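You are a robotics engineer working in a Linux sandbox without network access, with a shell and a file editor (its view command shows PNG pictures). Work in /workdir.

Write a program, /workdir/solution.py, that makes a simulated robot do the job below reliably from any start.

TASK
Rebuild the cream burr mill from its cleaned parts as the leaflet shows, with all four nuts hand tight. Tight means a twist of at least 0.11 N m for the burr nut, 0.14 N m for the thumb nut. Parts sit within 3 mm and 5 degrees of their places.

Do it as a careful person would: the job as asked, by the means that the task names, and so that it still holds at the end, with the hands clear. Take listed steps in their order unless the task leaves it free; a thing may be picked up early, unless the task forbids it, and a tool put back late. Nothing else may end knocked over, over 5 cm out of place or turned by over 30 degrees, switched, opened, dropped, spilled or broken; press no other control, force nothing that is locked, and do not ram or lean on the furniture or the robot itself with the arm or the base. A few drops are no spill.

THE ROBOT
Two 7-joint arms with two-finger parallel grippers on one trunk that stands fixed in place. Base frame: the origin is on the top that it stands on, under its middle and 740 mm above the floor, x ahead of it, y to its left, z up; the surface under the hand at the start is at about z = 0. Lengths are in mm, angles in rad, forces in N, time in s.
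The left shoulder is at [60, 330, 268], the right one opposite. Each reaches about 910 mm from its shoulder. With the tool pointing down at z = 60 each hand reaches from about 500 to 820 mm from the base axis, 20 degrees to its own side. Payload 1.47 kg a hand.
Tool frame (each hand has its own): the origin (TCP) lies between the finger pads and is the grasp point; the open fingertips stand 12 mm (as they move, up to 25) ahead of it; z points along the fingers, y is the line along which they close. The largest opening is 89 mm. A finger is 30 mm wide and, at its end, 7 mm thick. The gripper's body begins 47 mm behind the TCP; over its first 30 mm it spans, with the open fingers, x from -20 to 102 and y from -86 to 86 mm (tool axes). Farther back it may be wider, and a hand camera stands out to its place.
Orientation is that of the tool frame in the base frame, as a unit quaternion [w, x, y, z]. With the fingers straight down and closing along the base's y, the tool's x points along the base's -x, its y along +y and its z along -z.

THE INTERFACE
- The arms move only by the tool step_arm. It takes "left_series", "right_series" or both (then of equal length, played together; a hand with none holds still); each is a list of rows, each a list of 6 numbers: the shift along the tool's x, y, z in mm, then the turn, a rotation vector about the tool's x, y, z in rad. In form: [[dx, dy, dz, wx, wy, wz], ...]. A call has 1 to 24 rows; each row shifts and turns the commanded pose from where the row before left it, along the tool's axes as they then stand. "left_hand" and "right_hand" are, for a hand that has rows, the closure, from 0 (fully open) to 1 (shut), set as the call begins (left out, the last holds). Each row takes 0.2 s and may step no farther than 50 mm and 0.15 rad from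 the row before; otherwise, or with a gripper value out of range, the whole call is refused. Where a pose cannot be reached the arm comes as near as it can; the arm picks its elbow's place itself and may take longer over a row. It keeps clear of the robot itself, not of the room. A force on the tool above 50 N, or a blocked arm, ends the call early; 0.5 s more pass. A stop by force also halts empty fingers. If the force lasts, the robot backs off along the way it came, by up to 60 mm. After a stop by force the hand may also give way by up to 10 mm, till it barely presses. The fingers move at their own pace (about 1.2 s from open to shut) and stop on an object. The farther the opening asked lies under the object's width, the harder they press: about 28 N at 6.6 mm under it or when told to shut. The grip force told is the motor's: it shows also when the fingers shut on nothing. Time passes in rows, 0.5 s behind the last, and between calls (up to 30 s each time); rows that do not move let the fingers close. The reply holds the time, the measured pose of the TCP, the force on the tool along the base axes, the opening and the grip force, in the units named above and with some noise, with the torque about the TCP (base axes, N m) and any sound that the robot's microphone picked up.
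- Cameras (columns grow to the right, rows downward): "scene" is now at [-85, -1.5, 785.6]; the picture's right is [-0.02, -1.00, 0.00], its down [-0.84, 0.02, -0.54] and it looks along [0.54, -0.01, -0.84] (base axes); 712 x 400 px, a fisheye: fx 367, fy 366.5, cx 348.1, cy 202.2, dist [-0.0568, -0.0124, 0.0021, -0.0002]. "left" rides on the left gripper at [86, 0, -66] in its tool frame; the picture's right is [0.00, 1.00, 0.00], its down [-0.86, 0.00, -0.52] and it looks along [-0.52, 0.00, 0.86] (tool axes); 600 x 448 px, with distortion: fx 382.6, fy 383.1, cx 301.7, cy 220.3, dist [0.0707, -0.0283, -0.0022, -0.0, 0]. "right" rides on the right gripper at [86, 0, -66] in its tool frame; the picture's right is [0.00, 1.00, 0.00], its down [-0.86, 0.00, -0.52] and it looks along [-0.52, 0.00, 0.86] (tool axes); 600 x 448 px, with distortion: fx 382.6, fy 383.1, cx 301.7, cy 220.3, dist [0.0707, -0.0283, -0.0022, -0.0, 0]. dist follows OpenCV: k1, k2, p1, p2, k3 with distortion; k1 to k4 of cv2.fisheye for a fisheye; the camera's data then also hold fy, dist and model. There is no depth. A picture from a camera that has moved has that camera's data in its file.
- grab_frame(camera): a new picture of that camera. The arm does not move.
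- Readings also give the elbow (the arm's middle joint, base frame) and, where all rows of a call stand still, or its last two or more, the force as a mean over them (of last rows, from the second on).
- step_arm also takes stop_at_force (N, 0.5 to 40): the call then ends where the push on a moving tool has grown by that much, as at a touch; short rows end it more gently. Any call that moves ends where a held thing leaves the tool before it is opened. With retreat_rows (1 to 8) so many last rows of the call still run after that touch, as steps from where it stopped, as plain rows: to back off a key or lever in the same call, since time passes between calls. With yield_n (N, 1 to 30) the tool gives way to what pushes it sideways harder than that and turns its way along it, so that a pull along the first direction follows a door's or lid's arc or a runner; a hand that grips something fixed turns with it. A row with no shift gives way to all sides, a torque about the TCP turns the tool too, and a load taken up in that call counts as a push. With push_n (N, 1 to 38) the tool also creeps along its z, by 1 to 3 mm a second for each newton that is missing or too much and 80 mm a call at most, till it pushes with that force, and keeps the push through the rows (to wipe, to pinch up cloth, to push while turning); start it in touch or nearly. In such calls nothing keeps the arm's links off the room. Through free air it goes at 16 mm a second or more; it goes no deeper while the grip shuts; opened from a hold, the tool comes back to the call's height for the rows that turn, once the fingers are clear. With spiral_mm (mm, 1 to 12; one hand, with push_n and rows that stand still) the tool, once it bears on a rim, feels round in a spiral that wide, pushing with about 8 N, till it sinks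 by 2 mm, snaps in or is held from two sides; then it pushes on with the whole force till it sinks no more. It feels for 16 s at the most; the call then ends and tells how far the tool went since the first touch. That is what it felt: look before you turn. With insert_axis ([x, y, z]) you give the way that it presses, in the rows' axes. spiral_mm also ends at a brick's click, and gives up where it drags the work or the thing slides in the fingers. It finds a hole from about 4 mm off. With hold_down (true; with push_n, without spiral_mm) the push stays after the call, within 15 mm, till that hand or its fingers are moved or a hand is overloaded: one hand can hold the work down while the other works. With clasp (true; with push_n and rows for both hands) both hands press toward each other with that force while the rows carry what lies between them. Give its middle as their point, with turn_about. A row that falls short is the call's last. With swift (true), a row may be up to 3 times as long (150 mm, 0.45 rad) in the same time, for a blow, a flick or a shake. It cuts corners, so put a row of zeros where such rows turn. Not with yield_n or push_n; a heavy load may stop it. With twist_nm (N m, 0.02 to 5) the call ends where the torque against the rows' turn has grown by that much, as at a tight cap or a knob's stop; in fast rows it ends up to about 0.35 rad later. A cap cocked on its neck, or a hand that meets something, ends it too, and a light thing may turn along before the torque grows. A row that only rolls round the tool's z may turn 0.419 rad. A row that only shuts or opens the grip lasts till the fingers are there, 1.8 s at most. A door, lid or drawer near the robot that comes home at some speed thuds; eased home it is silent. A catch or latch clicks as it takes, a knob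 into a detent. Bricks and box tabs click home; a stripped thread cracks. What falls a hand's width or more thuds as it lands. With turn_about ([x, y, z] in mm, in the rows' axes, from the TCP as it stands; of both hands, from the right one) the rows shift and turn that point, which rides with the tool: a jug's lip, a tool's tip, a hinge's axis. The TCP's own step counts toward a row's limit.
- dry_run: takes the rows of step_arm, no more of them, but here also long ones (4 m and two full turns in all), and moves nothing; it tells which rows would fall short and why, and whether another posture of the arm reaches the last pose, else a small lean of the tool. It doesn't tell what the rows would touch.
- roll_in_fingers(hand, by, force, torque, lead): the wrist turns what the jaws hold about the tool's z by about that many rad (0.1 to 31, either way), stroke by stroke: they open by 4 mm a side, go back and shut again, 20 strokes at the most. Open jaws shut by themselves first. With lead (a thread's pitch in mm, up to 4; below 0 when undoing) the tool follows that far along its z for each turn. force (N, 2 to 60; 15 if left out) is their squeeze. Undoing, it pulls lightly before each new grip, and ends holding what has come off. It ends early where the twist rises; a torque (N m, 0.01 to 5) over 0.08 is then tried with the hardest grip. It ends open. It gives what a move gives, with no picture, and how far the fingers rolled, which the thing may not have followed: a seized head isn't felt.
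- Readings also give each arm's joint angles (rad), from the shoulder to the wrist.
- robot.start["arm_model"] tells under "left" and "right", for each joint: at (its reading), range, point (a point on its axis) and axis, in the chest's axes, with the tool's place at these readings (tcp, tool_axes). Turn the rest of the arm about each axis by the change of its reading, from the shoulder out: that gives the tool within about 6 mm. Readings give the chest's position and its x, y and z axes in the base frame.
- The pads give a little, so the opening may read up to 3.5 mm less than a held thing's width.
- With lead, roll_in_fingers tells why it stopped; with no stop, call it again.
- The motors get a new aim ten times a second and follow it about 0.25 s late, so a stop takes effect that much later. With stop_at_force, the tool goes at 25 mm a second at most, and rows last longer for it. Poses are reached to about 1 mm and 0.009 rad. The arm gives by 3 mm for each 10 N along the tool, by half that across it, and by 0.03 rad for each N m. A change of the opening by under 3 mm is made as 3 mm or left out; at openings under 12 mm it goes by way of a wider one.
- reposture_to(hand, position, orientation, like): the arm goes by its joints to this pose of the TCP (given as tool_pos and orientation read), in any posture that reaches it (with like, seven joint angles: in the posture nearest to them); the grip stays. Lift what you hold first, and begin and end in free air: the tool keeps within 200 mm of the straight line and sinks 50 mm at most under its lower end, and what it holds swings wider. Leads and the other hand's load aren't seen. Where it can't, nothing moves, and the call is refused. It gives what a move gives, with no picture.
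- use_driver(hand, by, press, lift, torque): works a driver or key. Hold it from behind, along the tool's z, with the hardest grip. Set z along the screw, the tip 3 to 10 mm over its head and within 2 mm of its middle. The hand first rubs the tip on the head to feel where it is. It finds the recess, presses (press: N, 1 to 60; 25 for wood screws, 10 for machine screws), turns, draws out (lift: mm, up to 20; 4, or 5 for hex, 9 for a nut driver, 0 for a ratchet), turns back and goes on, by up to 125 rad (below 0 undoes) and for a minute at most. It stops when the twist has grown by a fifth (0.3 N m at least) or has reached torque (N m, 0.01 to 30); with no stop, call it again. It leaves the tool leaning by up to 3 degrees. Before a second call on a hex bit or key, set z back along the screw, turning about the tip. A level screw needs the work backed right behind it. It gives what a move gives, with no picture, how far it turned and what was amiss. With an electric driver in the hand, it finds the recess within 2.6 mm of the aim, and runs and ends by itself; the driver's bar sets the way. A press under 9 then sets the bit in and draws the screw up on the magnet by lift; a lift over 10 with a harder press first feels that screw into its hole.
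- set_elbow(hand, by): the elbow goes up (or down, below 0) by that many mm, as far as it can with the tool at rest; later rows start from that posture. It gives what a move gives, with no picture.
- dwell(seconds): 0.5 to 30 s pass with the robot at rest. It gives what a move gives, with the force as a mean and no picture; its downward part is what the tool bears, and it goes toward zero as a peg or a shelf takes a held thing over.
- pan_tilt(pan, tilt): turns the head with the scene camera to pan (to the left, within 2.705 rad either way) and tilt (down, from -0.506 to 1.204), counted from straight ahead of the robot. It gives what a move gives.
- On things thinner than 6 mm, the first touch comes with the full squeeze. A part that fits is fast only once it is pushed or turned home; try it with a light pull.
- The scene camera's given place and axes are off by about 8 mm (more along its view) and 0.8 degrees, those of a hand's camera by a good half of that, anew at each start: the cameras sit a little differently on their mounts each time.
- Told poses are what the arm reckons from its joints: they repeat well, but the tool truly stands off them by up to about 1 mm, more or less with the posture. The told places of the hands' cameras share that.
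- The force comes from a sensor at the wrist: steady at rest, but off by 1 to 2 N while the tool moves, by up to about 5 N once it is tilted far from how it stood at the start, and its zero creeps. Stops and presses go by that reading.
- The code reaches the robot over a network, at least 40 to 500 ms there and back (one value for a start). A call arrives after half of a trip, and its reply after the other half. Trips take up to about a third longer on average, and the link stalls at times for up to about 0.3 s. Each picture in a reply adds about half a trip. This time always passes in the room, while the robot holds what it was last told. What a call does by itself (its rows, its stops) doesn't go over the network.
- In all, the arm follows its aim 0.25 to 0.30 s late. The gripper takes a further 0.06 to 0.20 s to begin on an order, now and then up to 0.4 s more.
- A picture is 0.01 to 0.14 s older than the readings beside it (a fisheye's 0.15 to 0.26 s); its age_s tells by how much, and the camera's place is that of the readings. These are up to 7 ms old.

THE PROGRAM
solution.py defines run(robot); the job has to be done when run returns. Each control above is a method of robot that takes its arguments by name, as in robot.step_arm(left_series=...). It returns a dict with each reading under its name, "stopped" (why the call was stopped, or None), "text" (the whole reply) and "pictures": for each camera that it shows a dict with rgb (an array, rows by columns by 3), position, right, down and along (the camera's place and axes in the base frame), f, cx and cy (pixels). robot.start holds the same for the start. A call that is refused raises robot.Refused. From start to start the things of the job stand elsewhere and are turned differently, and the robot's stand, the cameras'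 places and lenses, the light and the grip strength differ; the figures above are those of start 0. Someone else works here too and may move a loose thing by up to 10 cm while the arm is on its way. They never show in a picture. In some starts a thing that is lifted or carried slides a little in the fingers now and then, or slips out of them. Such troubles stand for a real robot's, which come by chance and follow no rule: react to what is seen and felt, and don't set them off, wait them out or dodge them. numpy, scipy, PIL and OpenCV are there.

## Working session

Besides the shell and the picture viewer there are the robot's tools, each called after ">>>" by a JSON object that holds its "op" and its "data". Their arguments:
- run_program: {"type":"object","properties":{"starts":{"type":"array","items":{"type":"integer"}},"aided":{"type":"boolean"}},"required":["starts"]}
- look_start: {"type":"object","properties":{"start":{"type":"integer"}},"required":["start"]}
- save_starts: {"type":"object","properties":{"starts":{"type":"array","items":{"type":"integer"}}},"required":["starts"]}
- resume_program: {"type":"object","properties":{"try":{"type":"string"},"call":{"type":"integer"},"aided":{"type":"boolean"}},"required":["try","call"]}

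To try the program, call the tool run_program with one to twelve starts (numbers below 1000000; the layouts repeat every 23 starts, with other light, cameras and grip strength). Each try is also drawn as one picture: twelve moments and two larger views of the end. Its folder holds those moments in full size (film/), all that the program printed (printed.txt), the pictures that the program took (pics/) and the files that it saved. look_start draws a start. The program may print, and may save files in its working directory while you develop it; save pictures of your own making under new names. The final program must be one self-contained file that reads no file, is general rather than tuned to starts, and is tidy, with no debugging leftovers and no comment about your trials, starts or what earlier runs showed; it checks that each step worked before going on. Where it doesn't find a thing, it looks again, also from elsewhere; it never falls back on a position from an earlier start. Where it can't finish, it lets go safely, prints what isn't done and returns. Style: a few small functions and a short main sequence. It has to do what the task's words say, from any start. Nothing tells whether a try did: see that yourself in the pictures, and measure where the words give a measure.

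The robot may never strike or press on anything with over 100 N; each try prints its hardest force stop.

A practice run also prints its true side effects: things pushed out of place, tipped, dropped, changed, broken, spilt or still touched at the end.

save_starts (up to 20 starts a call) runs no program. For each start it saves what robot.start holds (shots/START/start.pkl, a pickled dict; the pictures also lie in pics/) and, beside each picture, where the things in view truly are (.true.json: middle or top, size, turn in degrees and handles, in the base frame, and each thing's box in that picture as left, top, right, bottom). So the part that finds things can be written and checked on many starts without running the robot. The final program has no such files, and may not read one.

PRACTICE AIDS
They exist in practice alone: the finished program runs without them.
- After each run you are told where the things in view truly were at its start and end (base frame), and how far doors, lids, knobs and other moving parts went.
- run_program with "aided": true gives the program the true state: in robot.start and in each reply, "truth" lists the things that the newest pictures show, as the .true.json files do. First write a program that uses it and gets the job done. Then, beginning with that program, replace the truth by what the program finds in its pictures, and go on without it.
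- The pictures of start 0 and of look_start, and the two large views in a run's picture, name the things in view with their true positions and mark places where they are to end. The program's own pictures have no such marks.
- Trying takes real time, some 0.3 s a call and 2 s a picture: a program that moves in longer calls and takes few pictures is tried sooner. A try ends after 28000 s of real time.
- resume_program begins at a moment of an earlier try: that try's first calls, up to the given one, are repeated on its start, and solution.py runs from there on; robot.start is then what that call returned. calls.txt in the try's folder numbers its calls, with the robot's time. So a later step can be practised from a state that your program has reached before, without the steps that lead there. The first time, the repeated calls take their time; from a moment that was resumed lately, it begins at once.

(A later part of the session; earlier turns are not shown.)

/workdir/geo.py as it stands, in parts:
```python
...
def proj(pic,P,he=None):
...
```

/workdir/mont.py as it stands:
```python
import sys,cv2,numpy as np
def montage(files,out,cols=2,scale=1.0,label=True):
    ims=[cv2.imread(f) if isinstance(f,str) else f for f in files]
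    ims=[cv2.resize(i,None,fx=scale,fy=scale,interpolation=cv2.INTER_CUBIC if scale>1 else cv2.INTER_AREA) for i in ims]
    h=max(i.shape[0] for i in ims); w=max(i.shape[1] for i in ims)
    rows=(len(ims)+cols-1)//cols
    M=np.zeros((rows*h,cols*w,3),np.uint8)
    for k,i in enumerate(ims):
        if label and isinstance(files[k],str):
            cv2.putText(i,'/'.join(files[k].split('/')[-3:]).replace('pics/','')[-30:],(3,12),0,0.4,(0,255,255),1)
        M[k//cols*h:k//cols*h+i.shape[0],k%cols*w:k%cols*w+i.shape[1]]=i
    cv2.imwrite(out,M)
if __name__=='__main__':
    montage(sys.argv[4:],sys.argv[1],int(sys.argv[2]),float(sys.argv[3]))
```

>>> {"op": "run_program", "data": {"starts": [0,1,2,3,4,5,6,7,8,9,10,11], "aided": true}}

```text
start 0: the program ran to its end; ended at 16 s after 15 calls; force stops 0; side effects: none; picture: runs/010_start0/film.png
truly, at the start (base frame, mm): burr mill middle [274.0, -129.0, 86.0], turned 32.0 degrees; dosing cup middle [151.0, 116.0, 26.0], turned 50.0 degrees; chute middle [102.0, 173.0, 17.0], turned 73.0 degrees; sweeper wheel middle [121.0, -246.0, 7.0], turned 1.0 degrees; cone burr middle [-52.0, -149.0, 10.0], turned 176.0 degrees; burr carrier middle [322.0, -512.0, 8.0], turned 143.0 degrees; ring burr middle [604.0, -549.0, 11.0], turned -174.0 degrees; spacer middle [416.0, -205.0, 8.0], turned -141.0 degrees; spacer middle [552.0, -478.0, 8.0], turned 43.0 degrees; spacer middle [407.0, -383.0, 8.0], turned 30.0 degrees; bean tube middle [55.0, -103.0, 35.0], turned 34.0 degrees; bean tube stopper middle [108.0, 36.0, 15.0], turned -155.0 degrees; burr nut middle [33.0, 92.0, 9.0], turned 97.0 degrees; thumb nut middle [258.0, -344.0, 13.0], turned 124.0 degrees; thumb nut middle [448.0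, -296.0, 13.0], turned 81.0 degrees; thumb nut middle [402.0, -28.0, 13.0], turned -152.0 degrees
truly, at the end (base frame, mm): burr mill middle [274.0, -129.0, 86.0], turned 32.0 degrees; dosing cup middle [151.0, 116.0, 26.0], turned 50.0 degrees; chute middle [102.0, 173.0, 17.0], turned 73.0 degrees; cone burr middle [-52.0, -149.0, 10.0], turned 176.0 degrees; burr carrier middle [322.0, -512.0, 8.0], turned 143.0 degrees; ring burr middle [604.0, -549.0, 11.0], turned -174.0 degrees; spacer middle [416.0, -205.0, 8.0], turned -141.0 degrees; spacer middle [552.0, -478.0, 8.0], turned 43.0 degrees; spacer middle [407.0, -383.0, 8.0], turned 30.0 degrees; bean tube middle [55.0, -103.0, 35.0], turned 34.0 degrees; bean tube stopper middle [108.0, 36.0, 15.0], turned -155.0 degrees; burr nut middle [33.0, 92.0, 9.0], turned 97.0 degrees; thumb nut middle [448.0, -296.0, 13.0], turned 81.0 degrees; thumb nut middle [402.0, -28.0, 13.0], turned -152.0 degrees; leaflet middle [659.0, -138.0, 133.0], turned -47.0 degrees

start 1: the program ran to its end; ended at 16 s after 15 calls; force stops 0; side effects: none; picture: runs/010_start1/film.png
truly, at the start (base frame, mm): burr mill middle [296.0, -222.0, 86.0], turned -45.0 degrees; dosing cup middle [97.0, -52.0, 26.0], turned -30.0 degrees; chute middle [51.0, -231.0, 17.0], turned 117.0 degrees; sweeper wheel middle [278.0, -88.0, 7.0], turned 43.0 degrees; cone burr middle [-90.0, -185.0, 10.0], turned -77.0 degrees; burr carrier middle [539.0, -358.0, 8.0], turned 46.0 degrees; ring burr middle [477.0, -543.0, 11.0], turned 63.0 degrees; spacer middle [458.0, -204.0, 8.0], turned -22.0 degrees; bean tube middle [131.0, 57.0, 35.0], turned 40.0 degrees; bean tube stopper middle [77.0, 141.0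, 15.0], turned -172.0 degrees; burr nut middle [370.0, 23.0, 9.0], turned 113.0 degrees; thumb nut middle [376.0, -562.0, 13.0], turned -106.0 degrees; thumb nut middle [392.0, -323.0, 13.0], turned -153.0 degrees; thumb nut middle [488.0, -172.0, 13.0], turned 123.0 degrees
truly, at the end (base frame, mm): burr mill middle [296.0, -222.0, 86.0], turned -45.0 degrees; dosing cup middle [97.0, -52.0, 26.0], turned -30.0 degrees; chute middle [51.0, -231.0, 17.0], turned 117.0 degrees; sweeper wheel middle [278.0, -88.0, 7.0], turned 43.0 degrees; cone burr middle [-90.0, -185.0, 10.0], turned -77.0 degrees; burr carrier middle [539.0, -358.0, 8.0], turned 46.0 degrees; ring burr middle [477.0, -543.0, 11.0], turned 63.0 degrees; spacer middle [458.0, -204.0, 8.0], turned -22.0 degrees; bean tube middle [131.0, 57.0, 35.0], turned 40.0 degrees; bean tube stopper middle [77.0, 141.0, 15.0], turned -172.0 degrees; burr nut middle [370.0, 23.0, 9.0], turned 113.0 degrees; thumb nut middle [376.0, -562.0, 13.0], turned -106.0 degrees; thumb nut middle [392.0, -323.0, 13.0], turned -153.0 degrees; thumb nut middle [488.0, -172.0, 13.0], turned 123.0 degrees

start 2: the program ran to its end; ended at 20 s after 15 calls; force stops 0; side effects: none; picture: runs/010_start2/film.png
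truly, at the start (base frame, mm): burr mill middle [416.0, -218.0, 86.0], turned -106.0 degrees; dosing cup middle [135.0, -108.0, 26.0], turned -9.0 degrees; chute middle [544.0, -63.0, 17.0], turned 77.0 degrees; sweeper wheel middle [317.0, -91.0, 7.0], turned -90.0 degrees; cone burr middle [184.0, -222.0, 10.0], turned 46.0 degrees; burr carrier middle [354.0, -415.0, 8.0], turned 48.0 degrees; spacer middle [448.0, -506.0, 8.0], turned 155.0 degrees; bean tube middle [422.0, 234.0, 35.0], turned -76.0 degrees; bean tube stopper middle [328.0, 176.0, 15.0], turned 106.0 degrees; burr nut middle [177.0, 42.0, 9.0], turned 14.0 degrees; thumb nut middle [374.0, -593.0, 13.0], turned 116.0 degrees; thumb nut middle [363.0, -646.0, 13.0], turned 77.0 degrees; leaflet middle [583.0, -607.0, 133.0], turned -93.0 degrees
truly, at the end (base frame, mm): burr mill middle [416.0, -218.0, 86.0], turned -106.0 degrees; dosing cup middle [135.0, -108.0, 26.0], turned -9.0 degrees; chute middle [544.0, -63.0, 17.0], turned 77.0 degrees; sweeper wheel middle [317.0, -91.0, 7.0], turned -90.0 degrees; burr carrier middle [354.0, -415.0, 8.0], turned 48.0 degrees; spacer middle [448.0, -506.0, 8.0], turned 155.0 degrees; bean tube middle [422.0, 234.0, 35.0], turned -76.0 degrees; bean tube stopper middle [328.0, 176.0, 15.0], turned 106.0 degrees; burr nut middle [177.0, 42.0, 9.0], turned 14.0 degrees; thumb nut middle [374.0, -593.0, 13.0], turned 116.0 degrees; thumb nut middle [363.0, -646.0, 13.0], turned 77.0 degrees; leaflet middle [583.0, -607.0, 133.0], turned -93.0 degrees

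start 3: the program ran to its end; ended at 17 s after 15 calls; force stops 0; side effects: none; picture: runs/010_start3/film.png
truly, at the start (base frame, mm): burr mill middle [365.0, 142.0, 86.0], turned -87.0 degrees; dosing cup middle [148.0, 52.0, 26.0], turned 135.0 degrees; chute middle [137.0, 205.0, 17.0], turned 161.0 degrees; burr carrier middle [425.0, -86.0, 8.0], turned -59.0 degrees; ring burr middle [430.0, -290.0, 11.0], turned -151.0 degrees; spacer middle [325.0, -300.0, 8.0], turned -16.0 degrees; bean tube middle [314.0, 635.0, 35.0], turned -32.0 degrees; bean tube stopper middle [437.0, 297.0, 15.0], turned -35.0 degrees; burr nut middle [423.0, 555.0, 9.0], turned 60.0 degrees; thumb nut middle [134.0, -55.0, 13.0], turned -128.0 degrees; thumb nut middle [222.0, 1.0, 13.0], turned -174.0 degrees; thumb nut middle [267.0, -175.0, 13.0], turned -108.0 degrees; leaflet middle [658.0, -113.0, 133.0], turned -87.0 degrees
truly, at the end (base frame, mm): burr mill middle [365.0, 142.0, 86.0], turned -87.0 degrees; dosing cup middle [148.0, 52.0, 26.0], turned 135.0 degrees; chute middle [137.0, 205.0, 17.0], turned 161.0 degrees; burr carrier middle [425.0, -86.0, 8.0], turned -59.0 degrees; ring burr middle [430.0, -290.0, 11.0], turned -151.0 degrees; spacer middle [158.0, 261.0, 8.0], turned 92.0 degrees; spacer middle [313.0, 290.0, 8.0], turned -168.0 degrees; spacer middle [325.0, -300.0, 8.0], turned -16.0 degrees; bean tube middle [314.0, 635.0, 35.0], turned -32.0 degrees; bean tube stopper middle [437.0, 297.0, 15.0], turned -35.0 degrees; burr nut middle [423.0, 555.0, 9.0], turned 60.0 degrees; thumb nut middle [222.0, 1.0, 13.0], turned -174.0 degrees; leaflet middle [658.0, -113.0, 133.0], turned -87.0 degrees

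start 4: the program ran to its end; ended at 19 s after 15 calls; force stops 0; side effects: none; picture: runs/010_start4/film.png
truly, at the start (base frame, mm): burr mill middle [357.0, -27.0, 86.0], turned -32.0 degrees; dosing cup middle [133.0, -142.0, 26.0], turned 150.0 degrees; chute middle [-38.0, 125.0, 17.0], turned -111.0 degrees; sweeper wheel middle [74.0, -56.0, 7.0], turned 17.0 degrees; cone burr middle [204.0, -233.0, 10.0], turned -167.0 degrees; burr carrier middle [486.0, -204.0, 8.0], turned -19.0 degrees; ring burr middle [401.0, -410.0, 11.0], turned 25.0 degrees; spacer middle [372.0, -181.0, 8.0], turned -90.0 degrees; spacer middle [273.0, -207.0, 8.0], turned 94.0 degrees; spacer middle [563.0, -336.0, 8.0], turned -17.0 degrees; bean tube middle [168.0, -27.0, 35.0], turned 25.0 degrees; bean tube stopper middle [86.0, 78.0, 15.0], turned -83.0 degrees; burr nut middle [206.0, -91.0, 9.0], turned 118.0 degrees; thumb nut middle [427.0, -325.0, 13.0], turned -125.0 degrees; thumb nut middle [454.0, -516.0, 13.0], turned 16.0 degrees; thumb nut middle [672.0, -349.0, 13.0], turned -99.0 degrees
truly, at the end (base frame, mm): burr mill middle [357.0, -27.0, 86.0], turned -32.0 degrees; chute middle [-38.0, 125.0, 17.0], turned -111.0 degrees; burr carrier middle [486.0, -204.0, 8.0], turned -19.0 degrees; ring burr middle [401.0, -410.0, 11.0], turned 25.0 degrees; spacer middle [372.0, -181.0, 8.0], turned -90.0 degrees; spacer middle [273.0, -207.0, 8.0], turned 94.0 degrees; spacer middle [563.0, -336.0, 8.0], turned -17.0 degrees; bean tube middle [168.0, -27.0, 35.0], turned 25.0 degrees; bean tube stopper middle [86.0, 78.0, 15.0], turned -83.0 degrees; burr nut middle [206.0, -91.0, 9.0], turned 118.0 degrees; thumb nut middle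 [427.0, -325.0, 13.0], turned -125.0 degrees; thumb nut middle [454.0, -516.0, 13.0], turned 16.0 degrees; thumb nut middle [672.0, -349.0, 13.0], turned -99.0 degrees; leaflet middle [744.0, -140.0, 133.0], turned -45.0 degrees

start 5: the program ran to its end; ended at 18 s after 15 calls; force stops 0; side effects: none; picture: runs/010_start5/film.png
truly, at the start (base frame, mm): burr mill middle [216.0, 250.0, 86.0], turned -142.0 degrees; dosing cup middle [121.0, 89.0, 26.0], turned 56.0 degrees; chute middle [237.0, 44.0, 17.0], turned -88.0 degrees; sweeper wheel middle [355.0, 157.0, 7.0], turned 8.0 degrees; cone burr middle [-131.0, 2.0, 10.0], turned -132.0 degrees; burr carrier middle [370.0, 479.0, 8.0], turned -67.0 degrees; ring burr middle [444.0, 392.0, 11.0], turned -179.0 degrees; spacer middle [398.0, 330.0, 8.0], turned 139.0 degrees; spacer middle [666.0, 410.0, 8.0], turned -33.0 degrees; spacer middle [601.0, 567.0, 8.0], turned -113.0 degrees; bean tube middle [-44.0, 241.0, 35.0], turned -9.0 degrees; bean tube stopper middle [122.0, -178.0, 15.0], turned 67.0 degrees; burr nut middle [44.0, 97.0, 9.0], turned 38.0 degrees; thumb nut middle [575.0, 425.0, 13.0], turned 81.0 degrees; thumb nut middle [551.0, 375.0, 13.0], turned -158.0 degrees; thumb nut middle [274.0, 365.0, 13.0], turned 72.0 degrees
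truly, at the end (base frame, mm): burr mill middle [216.0, 250.0, 86.0], turned -142.0 degrees; dosing cup middle [121.0, 89.0, 26.0], turned 56.0 degrees; chute middle [237.0, 44.0, 17.0], turned -88.0 degrees; sweeper wheel middle [355.0, 157.0, 7.0], turned 8.0 degrees; cone burr middle [-131.0, 2.0, 10.0], turned -132.0 degrees; burr carrier middle [370.0, 479.0, 8.0], turned -67.0 degrees; ring burr middle [444.0, 392.0, 11.0], turned -179.0 degrees; spacer middle [398.0, 330.0, 8.0], turned 139.0 degrees; spacer middle [666.0, 410.0, 8.0], turned -33.0 degrees; spacer middle [601.0, 567.0, 8.0], turned -113.0 degrees; bean tube middle [-44.0, 241.0, 35.0], turned -9.0 degrees; burr nut middle [44.0, 97.0, 9.0], turned 38.0 degrees; thumb nut middle [575.0, 425.0, 13.0], turned 81.0 degrees; thumb nut middle [551.0, 375.0, 13.0], turned -158.0 degrees; thumb nut middle [274.0, 365.0, 13.0], turned 72.0 degrees; leaflet middle [176.0, 615.0, 133.0], turned 43.0 degrees

start 6: the program ran to its end; ended at 16 s after 15 calls; force stops 0; side effects: none; picture: runs/010_start6/film.png
truly, at the start (base frame, mm): burr mill middle [295.0, 213.0, 86.0], turned -71.0 degrees; dosing cup middle [176.0, 380.0, 26.0], turned 122.0 degrees; chute middle [276.0, 361.0, 17.0], turned -171.0 degrees; sweeper wheel middle [84.0, 656.0, 7.0], turned -146.0 degrees; cone burr middle [388.0, 676.0, 10.0], turned -7.0 degrees; burr carrier middle [329.0, 40.0, 8.0], turned 84.0 degrees; ring burr middle [176.0, 41.0, 11.0], turned -82.0 degrees; spacer middle [340.0, 412.0, 8.0], turned 143.0 degrees; spacer middle [381.0, 346.0, 8.0], turned 9.0 degrees; bean tube middle [289.0, 695.0, 35.0], turned 19.0 degrees; bean tube stopper middle [139.0, 221.0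, 15.0], turned 91.0 degrees; burr nut middle [161.0, 515.0, 9.0], turned -25.0 degrees; thumb nut middle [217.0, -143.0, 13.0], turned 43.0 degrees; thumb nut middle [233.0, 10.0, 13.0], turned 72.0 degrees; thumb nut middle [119.0, -159.0, 13.0], turned -101.0 degrees; leaflet middle [547.0, -58.0, 133.0], turned -84.0 degrees
truly, at the end (base frame, mm): burr mill middle [295.0, 213.0, 86.0], turned -71.0 degrees; dosing cup middle [176.0, 380.0, 26.0], turned 122.0 degrees; chute middle [276.0, 361.0, 17.0], turned -171.0 degrees; sweeper wheel middle [84.0, 656.0, 7.0], turned -146.0 degrees; cone burr middle [388.0, 676.0, 10.0], turned -7.0 degrees; burr carrier middle [329.0, 40.0, 8.0], turned 84.0 degrees; ring burr middle [176.0, 41.0, 11.0], turned -82.0 degrees; spacer middle [340.0, 412.0, 8.0], turned 143.0 degrees; spacer middle [381.0, 346.0, 8.0], turned 9.0 degrees; spacer middle [126.0, 124.0, 8.0], turned -166.0 degrees; bean tube middle [289.0, 695.0, 35.0], turned 19.0 degrees; bean tube stopper middle [139.0, 221.0, 15.0], turned 91.0 degrees; burr nut middle [161.0, 515.0, 9.0], turned -25.0 degrees; thumb nut middle [233.0, 10.0, 13.0], turned 72.0 degrees; leaflet middle [547.0, -58.0, 133.0], turned -84.0 degrees

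start 7: the program ran to its end; ended at 22 s after 15 calls; force stops 0; side effects: none; picture: runs/010_start7/film.png
truly, at the start (base frame, mm): burr mill middle [380.0, -203.0, 86.0], turned -72.0 degrees; dosing cup middle [225.0, 29.0, 26.0], turned -78.0 degrees; chute middle [158.0, 203.0, 17.0], turned -100.0 degrees; sweeper wheel middle [258.0, -60.0, 7.0], turned -173.0 degrees; cone burr middle [516.0, -73.0, 10.0], turned -8.0 degrees; burr carrier middle [421.0, -398.0, 8.0], turned -127.0 degrees; ring burr middle [272.0, -486.0, 11.0], turned -36.0 degrees; spacer middle [365.0, -534.0, 8.0], turned 122.0 degrees; spacer middle [403.0, -638.0, 8.0], turned 94.0 degrees; spacer middle [114.0, -543.0, 8.0], turned 71.0 degrees; bean tube middle [335.0, 112.0, 35.0], turned 134.0 degrees; bean tube stopper middle [426.0, 238.0, 15.0], turned -104.0 degrees; burr nut middle [513.0, 78.0, 9.0], turned -32.0 degrees; thumb nut middle [239.0, -145.0, 13.0], turned -15.0 degrees; thumb nut middle [201.0, -372.0, 13.0], turned -76.0 degrees; thumb nut middle [237.0, -320.0, 13.0], turned 21.0 degrees
truly, at the end (base frame, mm): burr mill middle [380.0, -203.0, 86.0], turned -72.0 degrees; dosing cup middle [225.0, 29.0, 26.0], turned -78.0 degrees; chute middle [158.0, 203.0, 17.0], turned -100.0 degrees; sweeper wheel middle [258.0, -60.0, 7.0], turned -173.0 degrees; cone burr middle [516.0, -73.0, 10.0], turned -8.0 degrees; burr carrier middle [421.0, -398.0, 8.0], turned -127.0 degrees; ring burr middle [272.0, -486.0, 11.0], turned -36.0 degrees; spacer middle [365.0, -534.0, 8.0], turned 122.0 degrees; spacer middle [403.0, -638.0, 8.0], turned 94.0 degrees; spacer middle [114.0, -543.0, 8.0], turned 71.0 degrees; bean tube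 middle [335.0, 112.0, 35.0], turned 134.0 degrees; bean tube stopper middle [426.0, 238.0, 15.0], turned -104.0 degrees; burr nut middle [513.0, 78.0, 9.0], turned -32.0 degrees; thumb nut middle [201.0, -372.0, 13.0], turned -76.0 degrees

start 8: the program ran to its end; ended at 22 s after 15 calls; force stops 0; side effects: none; picture: runs/010_start8/film.png
truly, at the start (base frame, mm): burr mill middle [267.0, 251.0, 86.0], turned 46.0 degrees; dosing cup middle [531.0, 230.0, 26.0], turned -178.0 degrees; chute middle [157.0, 180.0, 17.0], turned 63.0 degrees; sweeper wheel middle [420.0, 137.0, 7.0], turned 90.0 degrees; cone burr middle [-38.0, 151.0, 10.0], turned 64.0 degrees; burr carrier middle [475.0, 381.0, 8.0], turned -55.0 degrees; ring burr middle [582.0, 412.0, 11.0], turned 135.0 degrees; spacer middle [576.0, 538.0, 8.0], turned -32.0 degrees; bean tube middle [191.0, 110.0, 35.0], turned 137.0 degrees; bean tube stopper middle [72.0, -144.0, 15.0], turned -100.0 degrees; burr nut middle [146.0, -92.0, 9.0], turned -22.0 degrees; thumb nut middle [448.0, 525.0, 13.0], turned -163.0 degrees; thumb nut middle [411.0, 319.0, 13.0], turned 153.0 degrees; leaflet middle [209.0, 642.0, 133.0], turned 48.0 degrees
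truly, at the end (base frame, mm): burr mill middle [267.0, 251.0, 86.0], turned 46.0 degrees; dosing cup middle [531.0, 230.0, 26.0], turned -178.0 degrees; chute middle [157.0, 180.0, 17.0], turned 63.0 degrees; sweeper wheel middle [420.0, 137.0, 7.0], turned 90.0 degrees; cone burr middle [-38.0, 151.0, 10.0], turned 64.0 degrees; burr carrier middle [475.0, 381.0, 8.0], turned -55.0 degrees; ring burr middle [582.0, 412.0, 11.0], turned 135.0 degrees; spacer middle [264.0, 47.0, 8.0], turned -50.0 degrees; spacer middle [576.0, 538.0, 8.0], turned -32.0 degrees; bean tube middle [191.0, 110.0, 35.0], turned 137.0 degrees; bean tube stopper middle [72.0, -144.0, 15.0], turned -100.0 degrees; thumb nut middle [448.0, 525.0, 13.0], turned -163.0 degrees; thumb nut middle [411.0, 319.0, 13.0], turned 153.0 degrees; leaflet middle [209.0, 642.0, 133.0], turned 48.0 degrees

start 9: the program ran to its end; ended at 18 s after 15 calls; force stops 0; side effects: none; picture: runs/010_start9/film.png
truly, at the start (base frame, mm): burr mill middle [227.0, 262.0, 86.0], turned 46.0 degrees; dosing cup middle [29.0, 180.0, 26.0], turned 82.0 degrees; chute middle [432.0, 172.0, 17.0], turned 126.0 degrees; sweeper wheel middle [315.0, 367.0, 7.0], turned 27.0 degrees; cone burr middle [358.0, 182.0, 10.0], turned -23.0 degrees; burr carrier middle [727.0, 364.0, 8.0], turned -28.0 degrees; ring burr middle [395.0, 505.0, 11.0], turned -124.0 degrees; spacer middle [442.0, 292.0, 8.0], turned -71.0 degrees; spacer middle [594.0, 355.0, 8.0], turned -54.0 degrees; spacer middle [515.0, 563.0, 8.0], turned 174.0 degrees; bean tube middle [191.0, 26.0, 35.0], turned 58.0 degrees; bean tube stopper middle [348.0, 31.0, 15.0], turned -89.0 degrees; burr nut middle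 [143.0, -30.0, 9.0], turned 159.0 degrees; thumb nut middle [555.0, 547.0, 13.0], turned 94.0 degrees; thumb nut middle [349.0, 414.0, 13.0], turned 133.0 degrees; thumb nut middle [455.0, 63.0, 13.0], turned 24.0 degrees
truly, at the end (base frame, mm): burr mill middle [227.0, 262.0, 86.0], turned 46.0 degrees; dosing cup middle [29.0, 180.0, 26.0], turned 82.0 degrees; chute middle [432.0, 172.0, 17.0], turned 126.0 degrees; sweeper wheel middle [315.0, 367.0, 7.0], turned 27.0 degrees; cone burr middle [358.0, 182.0, 10.0], turned -23.0 degrees; burr carrier middle [727.0, 364.0, 8.0], turned -28.0 degrees; ring burr middle [395.0, 505.0, 11.0], turned -124.0 degrees; spacer middle [442.0, 292.0, 8.0], turned -71.0 degrees; spacer middle [594.0, 355.0, 8.0], turned -54.0 degrees; spacer middle [515.0, 563.0, 8.0], turned 174.0 degrees; bean tube middle [191.0, 26.0, 35.0], turned 58.0 degrees; bean tube stopper middle [348.0, 31.0, 15.0], turned -89.0 degrees; burr nut middle [143.0, -30.0, 9.0], turned 159.0 degrees; thumb nut middle [555.0, 547.0, 13.0], turned 94.0 degrees; thumb nut middle [349.0, 414.0, 13.0], turned 133.0 degrees; leaflet middle [247.0, 658.0, 133.0], turned 49.0 degrees

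start 10: the program ran to its end; ended at 20 s after 15 calls; force stops 0; side effects: none; picture: runs/010_start10/film.png
truly, at the start (base frame, mm): burr mill middle [417.0, 159.0, 86.0], turned -80.0 degrees; dosing cup middle [133.0, 17.0, 26.0], turned -118.0 degrees; chute middle [261.0, 172.0, 17.0], turned 138.0 degrees; sweeper wheel middle [401.0, 459.0, 7.0], turned -14.0 degrees; cone burr middle [512.0, 556.0, 10.0], turned -166.0 degrees; burr carrier middle [326.0, -24.0, 8.0], turned -80.0 degrees; ring burr middle [197.0, -163.0, 11.0], turned 17.0 degrees; bean tube middle [527.0, 390.0, 35.0], turned -155.0 degrees; bean tube stopper middle [378.0, 303.0, 15.0], turned -2.0 degrees; burr nut middle [538.0, 293.0, 9.0], turned -83.0 degrees; thumb nut middle [313.0, -225.0, 13.0], turned -53.0 degrees; thumb nut middle [349.0, -306.0, 13.0], turned 180.0 degrees; thumb nut middle [428.0, -61.0, 13.0], turned -33.0 degrees; leaflet middle [602.0, -231.0, 133.0], turned -86.0 degrees
truly, at the end (base frame, mm): burr mill middle [417.0, 159.0, 86.0], turned -80.0 degrees; dosing cup middle [133.0, 17.0, 26.0], turned -118.0 degrees; chute middle [261.0, 172.0, 17.0], turned 138.0 degrees; sweeper wheel middle [401.0, 459.0, 7.0], turned -14.0 degrees; cone burr middle [512.0, 556.0, 10.0], turned -166.0 degrees; burr carrier middle [326.0, -24.0, 8.0], turned -80.0 degrees; ring burr middle [197.0, -163.0, 11.0], turned 17.0 degrees; spacer middle [182.0, 233.0, 8.0], turned -118.0 degrees; spacer middle [212.0, -7.0, 8.0], turned -17.0 degrees; bean tube middle [527.0, 390.0, 35.0], turned -155.0 degrees; bean tube stopper middle [378.0, 303.0, 15.0], turned -2.0 degrees; burr nut middle [538.0, 293.0, 9.0], turned -83.0 degrees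; thumb nut middle [428.0, -61.0, 13.0], turned -33.0 degrees; leaflet middle [602.0, -231.0, 133.0], turned -86.0 degrees

start 11: the program ran to its end; ended at 16 s after 15 calls; force stops 0; side effects: none; picture: runs/010_start11/film.png
truly, at the start (base frame, mm): burr mill middle [366.0, -60.0, 86.0], turned -43.0 degrees; dosing cup middle [81.0, -156.0, 26.0], turned 144.0 degrees; chute middle [239.0, -12.0, 17.0], turned 71.0 degrees; sweeper wheel middle [340.0, 95.0, 7.0], turned -97.0 degrees; cone burr middle [115.0, -250.0, 10.0], turned -35.0 degrees; burr carrier middle [198.0, -396.0, 8.0], turned 120.0 degrees; ring burr middle [494.0, -348.0, 11.0], turned 17.0 degrees; spacer middle [518.0, -117.0, 8.0], turned 45.0 degrees; spacer middle [385.0, -263.0, 8.0], turned 150.0 degrees; spacer middle [532.0, -512.0, 8.0], turned -131.0 degrees; bean tube middle [43.0, 149.0, 35.0], turned -96.0 degrees; bean tube stopper middle [-108.0, -90.0, 15.0], turned -139.0 degrees; burr nut middle [75.0, 45.0, 9.0], turned -36.0 degrees; thumb nut middle [201.0, -107.0, 13.0], turned 1.0 degrees; thumb nut middle [597.0, -360.0, 13.0], turned 177.0 degrees; thumb nut middle [344.0, -351.0, 13.0], turned 15.0 degrees
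truly, at the end (base frame, mm): burr mill middle [366.0, -60.0, 86.0], turned -43.0 degrees; dosing cup middle [81.0, -156.0, 26.0], turned 144.0 degrees; chute middle [239.0, -12.0, 17.0], turned 71.0 degrees; sweeper wheel middle [340.0, 95.0, 7.0], turned -97.0 degrees; cone burr middle [115.0, -250.0, 10.0], turned -35.0 degrees; ring burr middle [494.0, -348.0, 11.0], turned 17.0 degrees; spacer middle [518.0, -117.0, 8.0], turned 45.0 degrees; spacer middle [385.0, -263.0, 8.0], turned 150.0 degrees; spacer middle [532.0, -512.0, 8.0], turned -131.0 degrees; bean tube middle [43.0, 149.0, 35.0], turned -96.0 degrees; bean tube stopper middle [-108.0, -90.0, 15.0], turned -139.0 degrees; burr nut middle [75.0, 45.0, 9.0], turned -36.0 degrees; thumb nut middle [201.0, -107.0, 13.0], turned 1.0 degrees; thumb nut middle [597.0, -360.0, 13.0], turned 177.0 degrees; thumb nut middle [344.0, -351.0, 13.0], turned 15.0 degrees
```

```bash
cd /workdir; cat > pano.py <<'EOF'
import sys
from geo import *
from mont import montage
def pano(s,run='010'):
    P=pickle.load(open(f'runs/{run}_start{s}/pics.pkl','rb'))
    S=5.;n=440
    X=np.stack(list(np.meshgrid(1300-np.arange(n)*S,1100-np.arange(n)*S,indexing='ij'))+[np.zeros((n,n))],-1)
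    out=np.zeros((n,n,3),np.uint8);best=np.full((n,n),1e9)
    for name,pic,_ in P:
        if name!='pan': continue
        uv=proj(pic,X).astype(np.float32)
        d=np.abs(uv[...,0]-356)+1e6*((uv[...,1]<0)|(uv[...,1]>399)|(uv[...,0]<0)|(uv[...,0]>711))
        im=cv2.remap(pic['rgb'][...,::-1].copy(),uv[...,0],uv[...,1],cv2.INTER_LINEAR)
        m=(d<best)&(d<1e5);out[m]=im[m];best[m]=d[m]
    cv2.putText(out,str(s),(5,20),0,0.7,(0,255,255),2)
    return out
if __name__=='__main__':
    montage([pano(s) for s in range(12)],'v/a.png',4,1.0)
EOF
python3 pano.py
```

```text
(no output)
```

View /workdir/v/a.png

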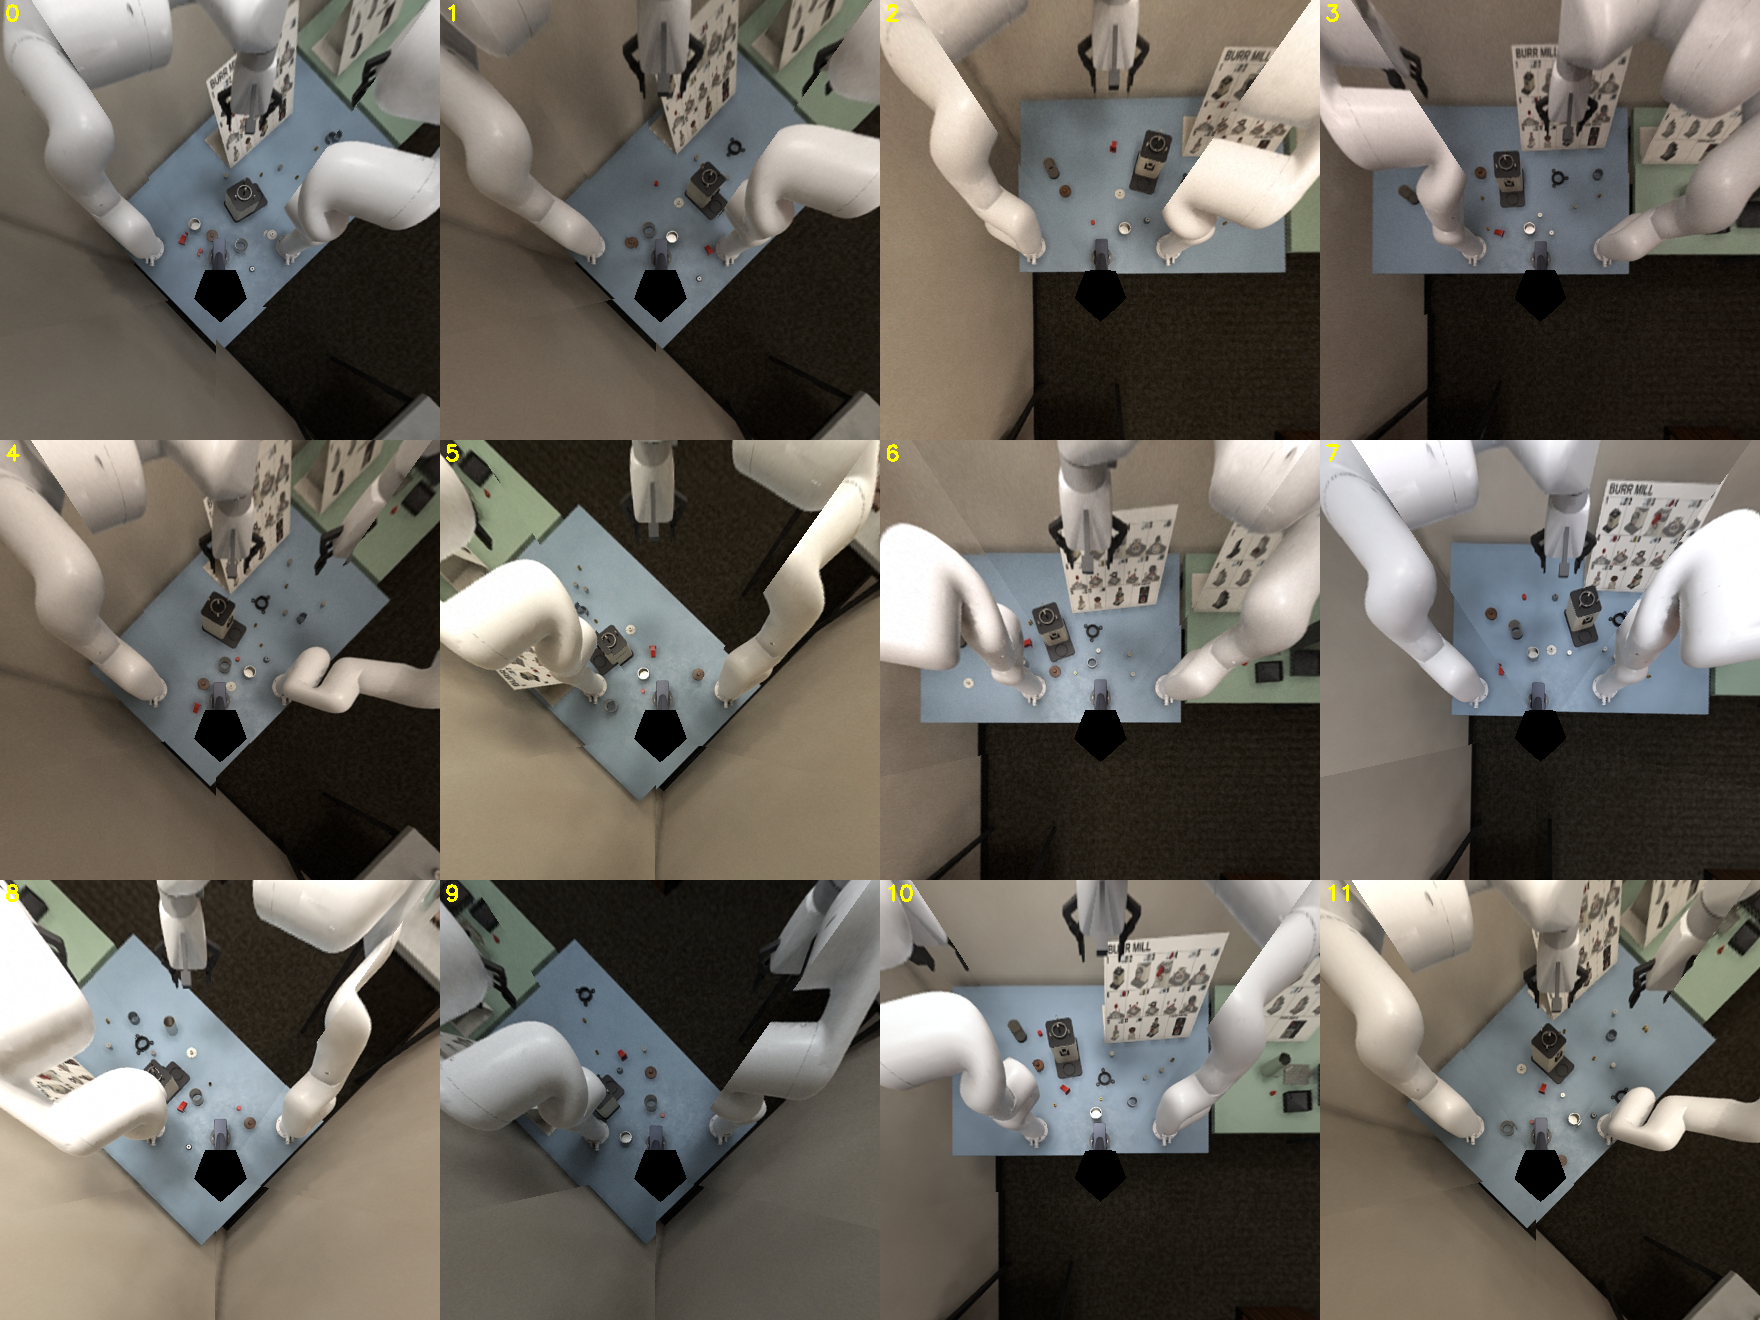

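```bash
mkdir -p /workdir/src; cd /workdir
cat > src/a_head.py <<'EOF'
"""Rebuilds the burr mill from its parts, in the leaflet's order.

Lengths are in mm, angles in rad, forces in N.  The mill's own frame has its
origin on the table under the shaft, and its front (cup and chute) toward -y.
"""
from dataclasses import dataclass, field

import cv2
import numpy as np
from scipy.optimize import least_squares
from scipy.sparse.csgraph import dijkstra
from scipy.spatial.transform import Rotation

PI = np.pi
UP = np.array([0.0, 0.0, 1.0])
HANDS = ("left", "right")


class Trouble(Exception):
    """A step did not work; the caller may try it another way."""


def wrap(angle):
    return (angle + PI) % (2 * PI) - PI


def unit(v):
    return v / (np.linalg.norm(v, axis=-1, keepdims=True) + 1e-12)


def turn(axis, angle):
    """Rotation matrices about the x (0), y (1) or z (2) axis."""
    i, j = (axis + 1) % 3, (axis + 2) % 3
    m = np.zeros(np.shape(angle) + (3, 3))
    m[..., axis, axis] = 1
    m[..., i, i] = m[..., j, j] = np.cos(angle)
    m[..., j, i] = np.sin(angle)
    m[..., i, j] = -np.sin(angle)
    return m


def apply(m, v):
    return (m @ np.asarray(v, float)[..., None])[..., 0]


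def downward(yaw, pitch=0.0):
    """Tool axes with the fingers down and the camera on the side opposite to yaw."""
    return turn(2, yaw) @ turn(1, -pitch) @ np.diag([-1.0, 1.0, -1.0])


EOF
cat > src/b_arm.py <<'EOF'
# ---------------------------------------------------------------- the arms' geometry
# Given for the right arm with all joints at zero, from its shoulder; the left one is its mirror image.

SHOULDER = {"left": np.array([60.0, 330.0, 268.0]), "right": np.array([60.0, -330.0, 268.0])}
MIRROR = {"left": np.array([1.0, -1.0, 1.0]), "right": np.ones(3)}
ELBOW, WRIST, TCP = np.array([[52.5, 0, 293], [-25, 0, 635.5], [-101, 0, 882.3]])
JOINT_AT = [np.zeros(3)] * 3 + [ELBOW, WRIST, WRIST, TCP]
TOOL_AXES = np.diag([-1.0, -1.0, 1.0])
LOWEST = np.array([-3.054, -2.024, -3.054, -0.052, -3.054, -1.658, -3.054])
HIGHEST = np.array([3.054, 2.059, 3.054, 3.159, 3.054, 3.106, 3.054])
LINK_CAPSULES = [  # link, one end, other end, radius
    (0, (0, 0, -250), (0, 0, -10), 49), (1, (0, 30, 0), (0, 60, 0), 47),
    (2, (0, 76, -8), (0, 76, 122), 48), (2, (0, 35, 122), (0, -8, 122), 48), (2, (0, 0, 155), (0, 0, 190), 46),
    (3, (15, 15, 220), (52, 30, 293), 46), (3, (52, -5, 293), (52, -70, 293), 45),
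    (4, (30, -75, 320), (-25, -75, 385), 42), (4, (-25, -35, 385), (-25, 0, 385), 44),
    (4, (-25, 0, 420), (-25, 0, 500), 44), (5, (-25, -20, 530), (-25, -55, 570), 34),
    (5, (-25, -55, 605), (-25, -55, 640), 36), (6, (-25, -20, 635), (-25, 5, 635), 39),
    (6, (-63, 0, 642), (-101, 0, 630), 41), (6, (-101, 0, 660), (-101, 0, 720), 42)]
HAND_CAPSULES = [  # in the tool frame: body, motor box, camera and its stalk
    ((3, 18, -130), (3, 18, -66), 36), ((3, -18, -130), (3, -18, -66), 36), ((-42, 0, -104), (-42, 0, -84), 22),
    ((45, 0, -114), (70, 0, -94), 13), ((93, 0, -75), (93, 0, -75), 23)]
POST_CAPSULES = [((0, 0, 10), (0, 0, 30), 53), ((-80, 0, 95), (80, 0, 95), 39), ((0, 0, 110), (-90, 0, 700), 25),
                 ((-100, 0, 740), (-100, 0, 800), 75)]


def beads(a, b, radius):
    """A capsule as a row of balls (x, y, z, radius)."""
    count = int(np.ceil(np.linalg.norm(np.subtract(a, b)) / (0.85 * radius))) + 1
    return np.c_[np.linspace(a, b, count), np.full(count, radius)]


def fingertip(gap):
    """How far the fingertips stand ahead of the TCP at this opening."""
    return np.sqrt(55.0 ** 2 - (gap / 2 - 9) ** 2) - 31.0


def body(gap, load=None):
    """The arm as balls: their link, their place with all joints at zero, and their radius."""
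    tip, hand = fingertip(gap), [beads(*c) for c in HAND_CAPSULES]
    for side in (-1, 1):
        hand += [beads((x, side * (gap / 2 + 5), tip - 9), (x, side * (gap / 2 + 8), -20), 10) for x in (-8, 8)]
        hand.append(beads((0, side * (gap / 2 + 15), -35), (0, side * (gap / 2 + 24), -60), 20))
    hand = np.vstack(hand + ([] if load is None else [load]))
    hand[:, :3] = TCP + hand[:, :3] @ TOOL_AXES
    balls = np.vstack([np.insert(beads(*c[1:]), 0, c[0], 1) for c in LINK_CAPSULES] + [np.insert(hand, 0, 7, 1)])
    return balls[:, 0].astype(int), balls[:, 1:4], balls[:, 4]


def link_frames(q):
    """Rotation and shift of links 0 to 7 for the postures q (n by 7)."""
    rot, shift = [np.tile(np.eye(3), (len(q), 1, 1))], [np.zeros((len(q), 3))]
    for i, point in enumerate(JOINT_AT):
        rot.append(rot[-1] @ turn(2 - i % 2, q[:, i]))
        shift.append(shift[-1] + apply(rot[-2] - rot[-1], point))
    return np.stack(rot, 1), np.stack(shift, 1)


def place_balls(hand, q, links, points):
    rot, shift = link_frames(q)
    return (apply(rot[:, links], points) + shift[:, links]) * MIRROR[hand] + SHOULDER[hand]


def tool_pose(hand, q):
    rot, shift = (x[0, 7] for x in link_frames(q[None]))
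    m = MIRROR[hand]
    return (rot @ TCP + shift) * m + SHOULDER[hand], rot @ TOOL_AXES * np.outer(m, m)


SWINGS = np.r_[0, np.outer([0.06, 0.14, 0.25, 0.4, 0.6, 0.8, 1.0, 1.25, 1.5, 1.8, 2.1, 2.4, 2.7, 2.95], [1, -1]).ravel(), PI]


def postures(hand, position, axes):
    """Joint angles (poses, ways, 7) for tool poses; nan where a way has no solution.

    The spare freedom is the wrist's swing out of the arm's upright plane; with it fixed the rest is closed form.
    """
    m = MIRROR[hand]
    p = ((position - SHOULDER[hand]) * m).reshape(-1, 1, 3)
    r7 = (axes * np.outer(m, m) @ TOOL_AXES).reshape(-1, 1, 3, 3)
    across = apply(np.swapaxes(r7, -1, -2), np.cross(UP, p))
    q7 = wrap(np.arctan2(across[..., 0], across[..., 1]) + SWINGS)
    r6 = r7 @ turn(2, -q7)
    wrist = p + apply(r6, WRIST - TCP)
    fore = WRIST - ELBOW
    a, b, u = np.linalg.norm(ELBOW), np.linalg.norm(fore), unit(wrist)
    ways = []
    with np.errstate(invalid="ignore", divide="ignore"):
        q4 = np.arccos(ELBOW @ fore / a / b) + np.arccos(((wrist ** 2).sum(-1) - a * a - b * b) / (2 * a * b))
        bend = turn(1, q4)
        w = unit(ELBOW + apply(bend, fore))
        cos_fore, cos_pin = (bend[..., 2] * w).sum(-1), (r6[..., 1] * u).sum(-1)
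        n, pin = unit(bend[..., 2] - cos_fore[..., None] * w), unit(r6[..., 1] - cos_pin[..., None] * u)
        swivel = np.arccos(-cos_fore * cos_pin / np.sqrt((1 - cos_fore ** 2) * (1 - cos_pin ** 2)))[..., None]
        for side in (1, -1):
            v = np.cos(swivel) * pin + side * np.sin(swivel) * np.cross(u, pin)
            r3 = np.stack([u, v, np.cross(u, v)], -1) @ np.stack([w, n, np.cross(w, n)], -2)
            rest = np.swapaxes(r3 @ bend, -1, -2) @ r6
            q5 = np.arctan2(-rest[..., 0, 1], rest[..., 1, 1])
            q6 = wrap(np.arctan2(-rest[..., 2, 0], rest[..., 2, 2]) - 0.7) + 0.7
            q3 = np.arctan2(r3[..., 2, 1], -r3[..., 2, 0])
            for q3 in (wrap(2 * q3) / 2, wrap(wrap(2 * q3) / 2 + PI)):
                r2 = r3 @ turn(2, -q3)
                q1, q2 = np.arctan2(-r2[..., 0, 1], r2[..., 1, 1]), np.arctan2(-r2[..., 2, 0], r2[..., 2, 2])
                ways.append(np.stack([q1, q2, q3, q4, q5, q6, q7], -1))
    return np.concatenate(ways, 1)


def joint_room(q):
    """The least distance of any joint from its stops."""
    return np.nan_to_num(np.minimum(q - LOWEST, HIGHEST - q).min(-1), nan=-1.0)


EOF
cat > t1.py <<'EOF'
exec(open('src/a_head.py').read()+open('src/b_arm.py').read())
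import time
np.set_printoptions(precision=3,suppress=True,linewidth=200)
rng=np.random.default_rng(0)
for hand in HANDS:
    q=np.array([0.724, 0.138, 0.185, 1.656, -0.026, 1.351, -2.227]) if hand=='left' else np.array([-0.953, -0.459, 0.527, 2.042, 0.225, 1.503, 2.655])
    p,R=tool_pose(hand,q);print(p,R.round(3).tolist())
    t=time.time();Q=postures(hand,p,R)[0];print(time.time()-t)
    ok=joint_room(Q)>0;print(ok.sum(),len(Q))
    e=[np.abs(tool_pose(hand,x)[0]-p).max()+np.abs(tool_pose(hand,x)[1]-R).max() for x in Q[ok]];print(max(e))
    print(Q[ok][np.argsort(np.abs(Q[ok]-q).sum(1))[:3]])
print(len(body(30)[0]),[fingertip(g) for g in (0,20,54,89)])
EOF
python3 t1.py
```

```text
[384.703 -74.369 304.819] [[-1.0, -0.002, -0.001], [-0.002, 1.0, 0.001], [0.001, 0.001, -1.0]]
0.0007534027099609375
32 120
6.751569561671417e-10
[[ 0.895  0.136 -0.001  1.656 -0.     1.351 -2.246]
 [ 0.395  0.157  0.547  1.655 -0.083  1.354 -2.186]
 [ 1.394  0.157 -0.547  1.655  0.083  1.354 -2.306]]
[ 411.939 -424.943  356.983] [[-1.0, 0.001, 0.002], [0.001, 1.0, -0.001], [-0.002, -0.001, -1.0]]
0.0006251335144042969
41 120
5.343111839474848e-10
[[-1.018 -0.477  0.572  2.04   0.251  1.511  2.629]
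 [-0.721 -0.413  0.357  2.046  0.141  1.484  2.739]
 [-1.332 -0.601  0.762  2.028  0.401  1.572  2.479]]
96 [np.float64(23.258639865002145), np.float64(23.99090833947008), np.float64(20.97114584074513), np.float64(11.008927622589937)]
```

```bash
cd /workdir; cat > src/d_pic.py <<'EOF'
# ---------------------------------------------------------------- pictures

class Picture:
    """A camera picture with its lens and place; mount corrects the told place (shift, rotation vector)."""

    def __init__(self, data, mount):
        self.data, self.mount, self.rgb = data, mount, data["rgb"]
        self.soft = cv2.GaussianBlur(self.rgb.astype(np.float32), (0, 0), 0.8)
        u, _, v = np.linalg.svd(np.array([data["right"], data["down"], data["along"]]).T)
        self.told_axes, self.told_place = u @ v, np.array(data["position"], float)

    def camera(self, mount=None):
        mount = self.mount if mount is None else mount
        return (self.told_place + self.told_axes @ mount[:3],
                self.told_axes @ Rotation.from_rotvec(mount[3:]).as_matrix())

    def project(self, points, mount=None):
        """Pixel positions of base-frame points; far outside the picture for those not ahead of the lens."""
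        place, axes = self.camera(mount)
        x, y, z = np.moveaxis((points - place) @ axes, -1, 0)
        k, r = self.data["dist"], np.hypot(x, y) + 1e-9
        angle = np.arctan2(r, z)
        if self.data["model"] == "fisheye":
            scale = angle * np.polyval([k[3], k[2], k[1], k[0], 1], angle ** 2) / r
            x, y, ahead = x * scale, y * scale, angle < 1.2
        else:
            x, y, ahead = x / np.maximum(z, 1), y / np.maximum(z, 1), angle < 0.9
            r2 = x * x + y * y
            scale = np.polyval([k[4], k[1], k[0], 1], r2)
            x, y = (x * scale + 2 * k[2] * x * y + k[3] * (r2 + 2 * x * x),
                    y * scale + 2 * k[3] * x * y + k[2] * (r2 + 2 * y * y))
        uv = np.stack([x * self.data["f"] + self.data["cx"], y * self.data["fy"] + self.data["cy"]], -1)
        return np.where(ahead[..., None], uv, -1000.0)

    def inside(self, uv, border=2):
        return ((uv > border) & (uv < np.array(self.rgb.shape[1::-1]) - 1 - border)).all(-1)

    def sample(self, uv, image=None):
        """The image at pixel positions given as a 2-D array of them."""
        return cv2.remap(self.soft if image is None else image, uv.astype(np.float32), None, cv2.INTER_LINEAR,
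                         borderMode=cv2.BORDER_REPLICATE)


def level_grid(middle, half, step, z=0.0):
    """Points of a square on a level plane; the first index runs along x."""
    ticks = np.arange(-half, half + step / 2, step)
    x, y = np.meshgrid(middle[0] + ticks, middle[1] + ticks, indexing="ij")
    return np.stack([x, y, np.full_like(x, z)], -1)


def opened(mask, size):
    return cv2.morphologyEx(mask.astype(np.uint8), cv2.MORPH_OPEN, np.ones((size, size), np.uint8)) > 0


def patches(mask):
    """The connected patches of a mask, largest first."""
    count, labels, stats, _ = cv2.connectedComponentsWithStats(mask.astype(np.uint8), connectivity=4)
    return [labels == i for i in 1 + np.argsort(-stats[1:, cv2.CC_STAT_AREA])]


def enclosing_box(points):
    """Middle, turn and half sizes of the smallest rectangle round the points, its long side first."""
    middle, size, degrees = cv2.minAreaRect(np.ascontiguousarray(points[:, :2], np.float32))
    return np.array(middle), np.radians(degrees) + (PI / 2 if size[0] < size[1] else 0), np.sort(size)[::-1] / 2


def find_table(pictures):
    """The blue top's rectangle, and how far the room is free on each side of it: as far as the dark floor shows."""
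    top, floor = level_grid((200, 0), 1400, 10), level_grid((0, 0), 1600, 20, -740.0)
    blue, dark = np.zeros(top.shape[:2], bool), np.zeros(floor.shape[:2], bool)
    for picture in pictures:
        red, green, blu = np.moveaxis(picture.soft + 8, -1, 0)
        is_blue = (blu > 1.15 * red) & (blu > 1.02 * green) & (blu > 45)
        is_dark = picture.soft.max(-1) < 0.33 * np.percentile(picture.soft.max(-1), 90)
        for mask, grid, kind in ((blue, top, is_blue), (dark, floor, opened(is_dark, 5))):
            uv = picture.project(grid)
            mask |= picture.inside(uv) & (picture.sample(uv, kind.astype(np.float32)) > 0.5)
    middle, yaw, half = enclosing_box(top[patches(opened(blue, 3))[0]])
    seen = (floor[patches(opened(dark, 5))[0]] - np.r_[middle, 0]) @ turn(2, yaw)
    return middle, yaw, half, np.percentile(seen[:, :2], [0.5, 99.5], axis=0), blue, dark


EOF
cat > t2.py <<'EOF'
import pickle
exec(open('src/a_head.py').read()+open('src/b_arm.py').read()+open('src/d_pic.py').read())
from mont import montage
np.set_printoptions(precision=0,suppress=True,linewidth=200)
ims=[]
for s in range(12):
    P=[Picture(p,np.zeros(6)) for n,p,_ in pickle.load(open(f'runs/010_start{s}/pics.pkl','rb'))]
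    m,yaw,half,ext,blue,dark=find_table(P)
    loc=lambda p:((np.r_[p,0]-np.r_[m,0])@turn(2,yaw))[:2]
    print(s,m,round(np.degrees(yaw),1),half,'beyond lo',-half-ext[0],'hi',ext[1]-half,'bases',loc([60,330]),loc([60,-330]))
    ims+=[cv2.resize(np.dstack([x[::-1,::-1]*255]*3).astype(np.uint8),(200,200)) for x in (blue,dark)]
montage(ims,'v/a.png',8,1.0)
EOF
python3 t2.py
```

```text
0 [ 327. -180.] 134.2 [671. 438.] beyond lo [  578. -1016.] hi [ 186. 1792.] bases [ 551. -164.] [ 78. 296.]
1 [ 512. -198.] 45.0 [95. 85.] beyond lo [2234. 1082.] hi [-771.  912.] bases [ 53. 693.] [-414.  226.]Traceback (most recent call last):
  File "/workdir/t2.py", line 8, in <module>
    m,yaw,half,ext,blue,dark=find_table(P)
                             ~~~~~~~~~~^^^
  File "<string>", line 240, in find_table
IndexError: list index out of range
```

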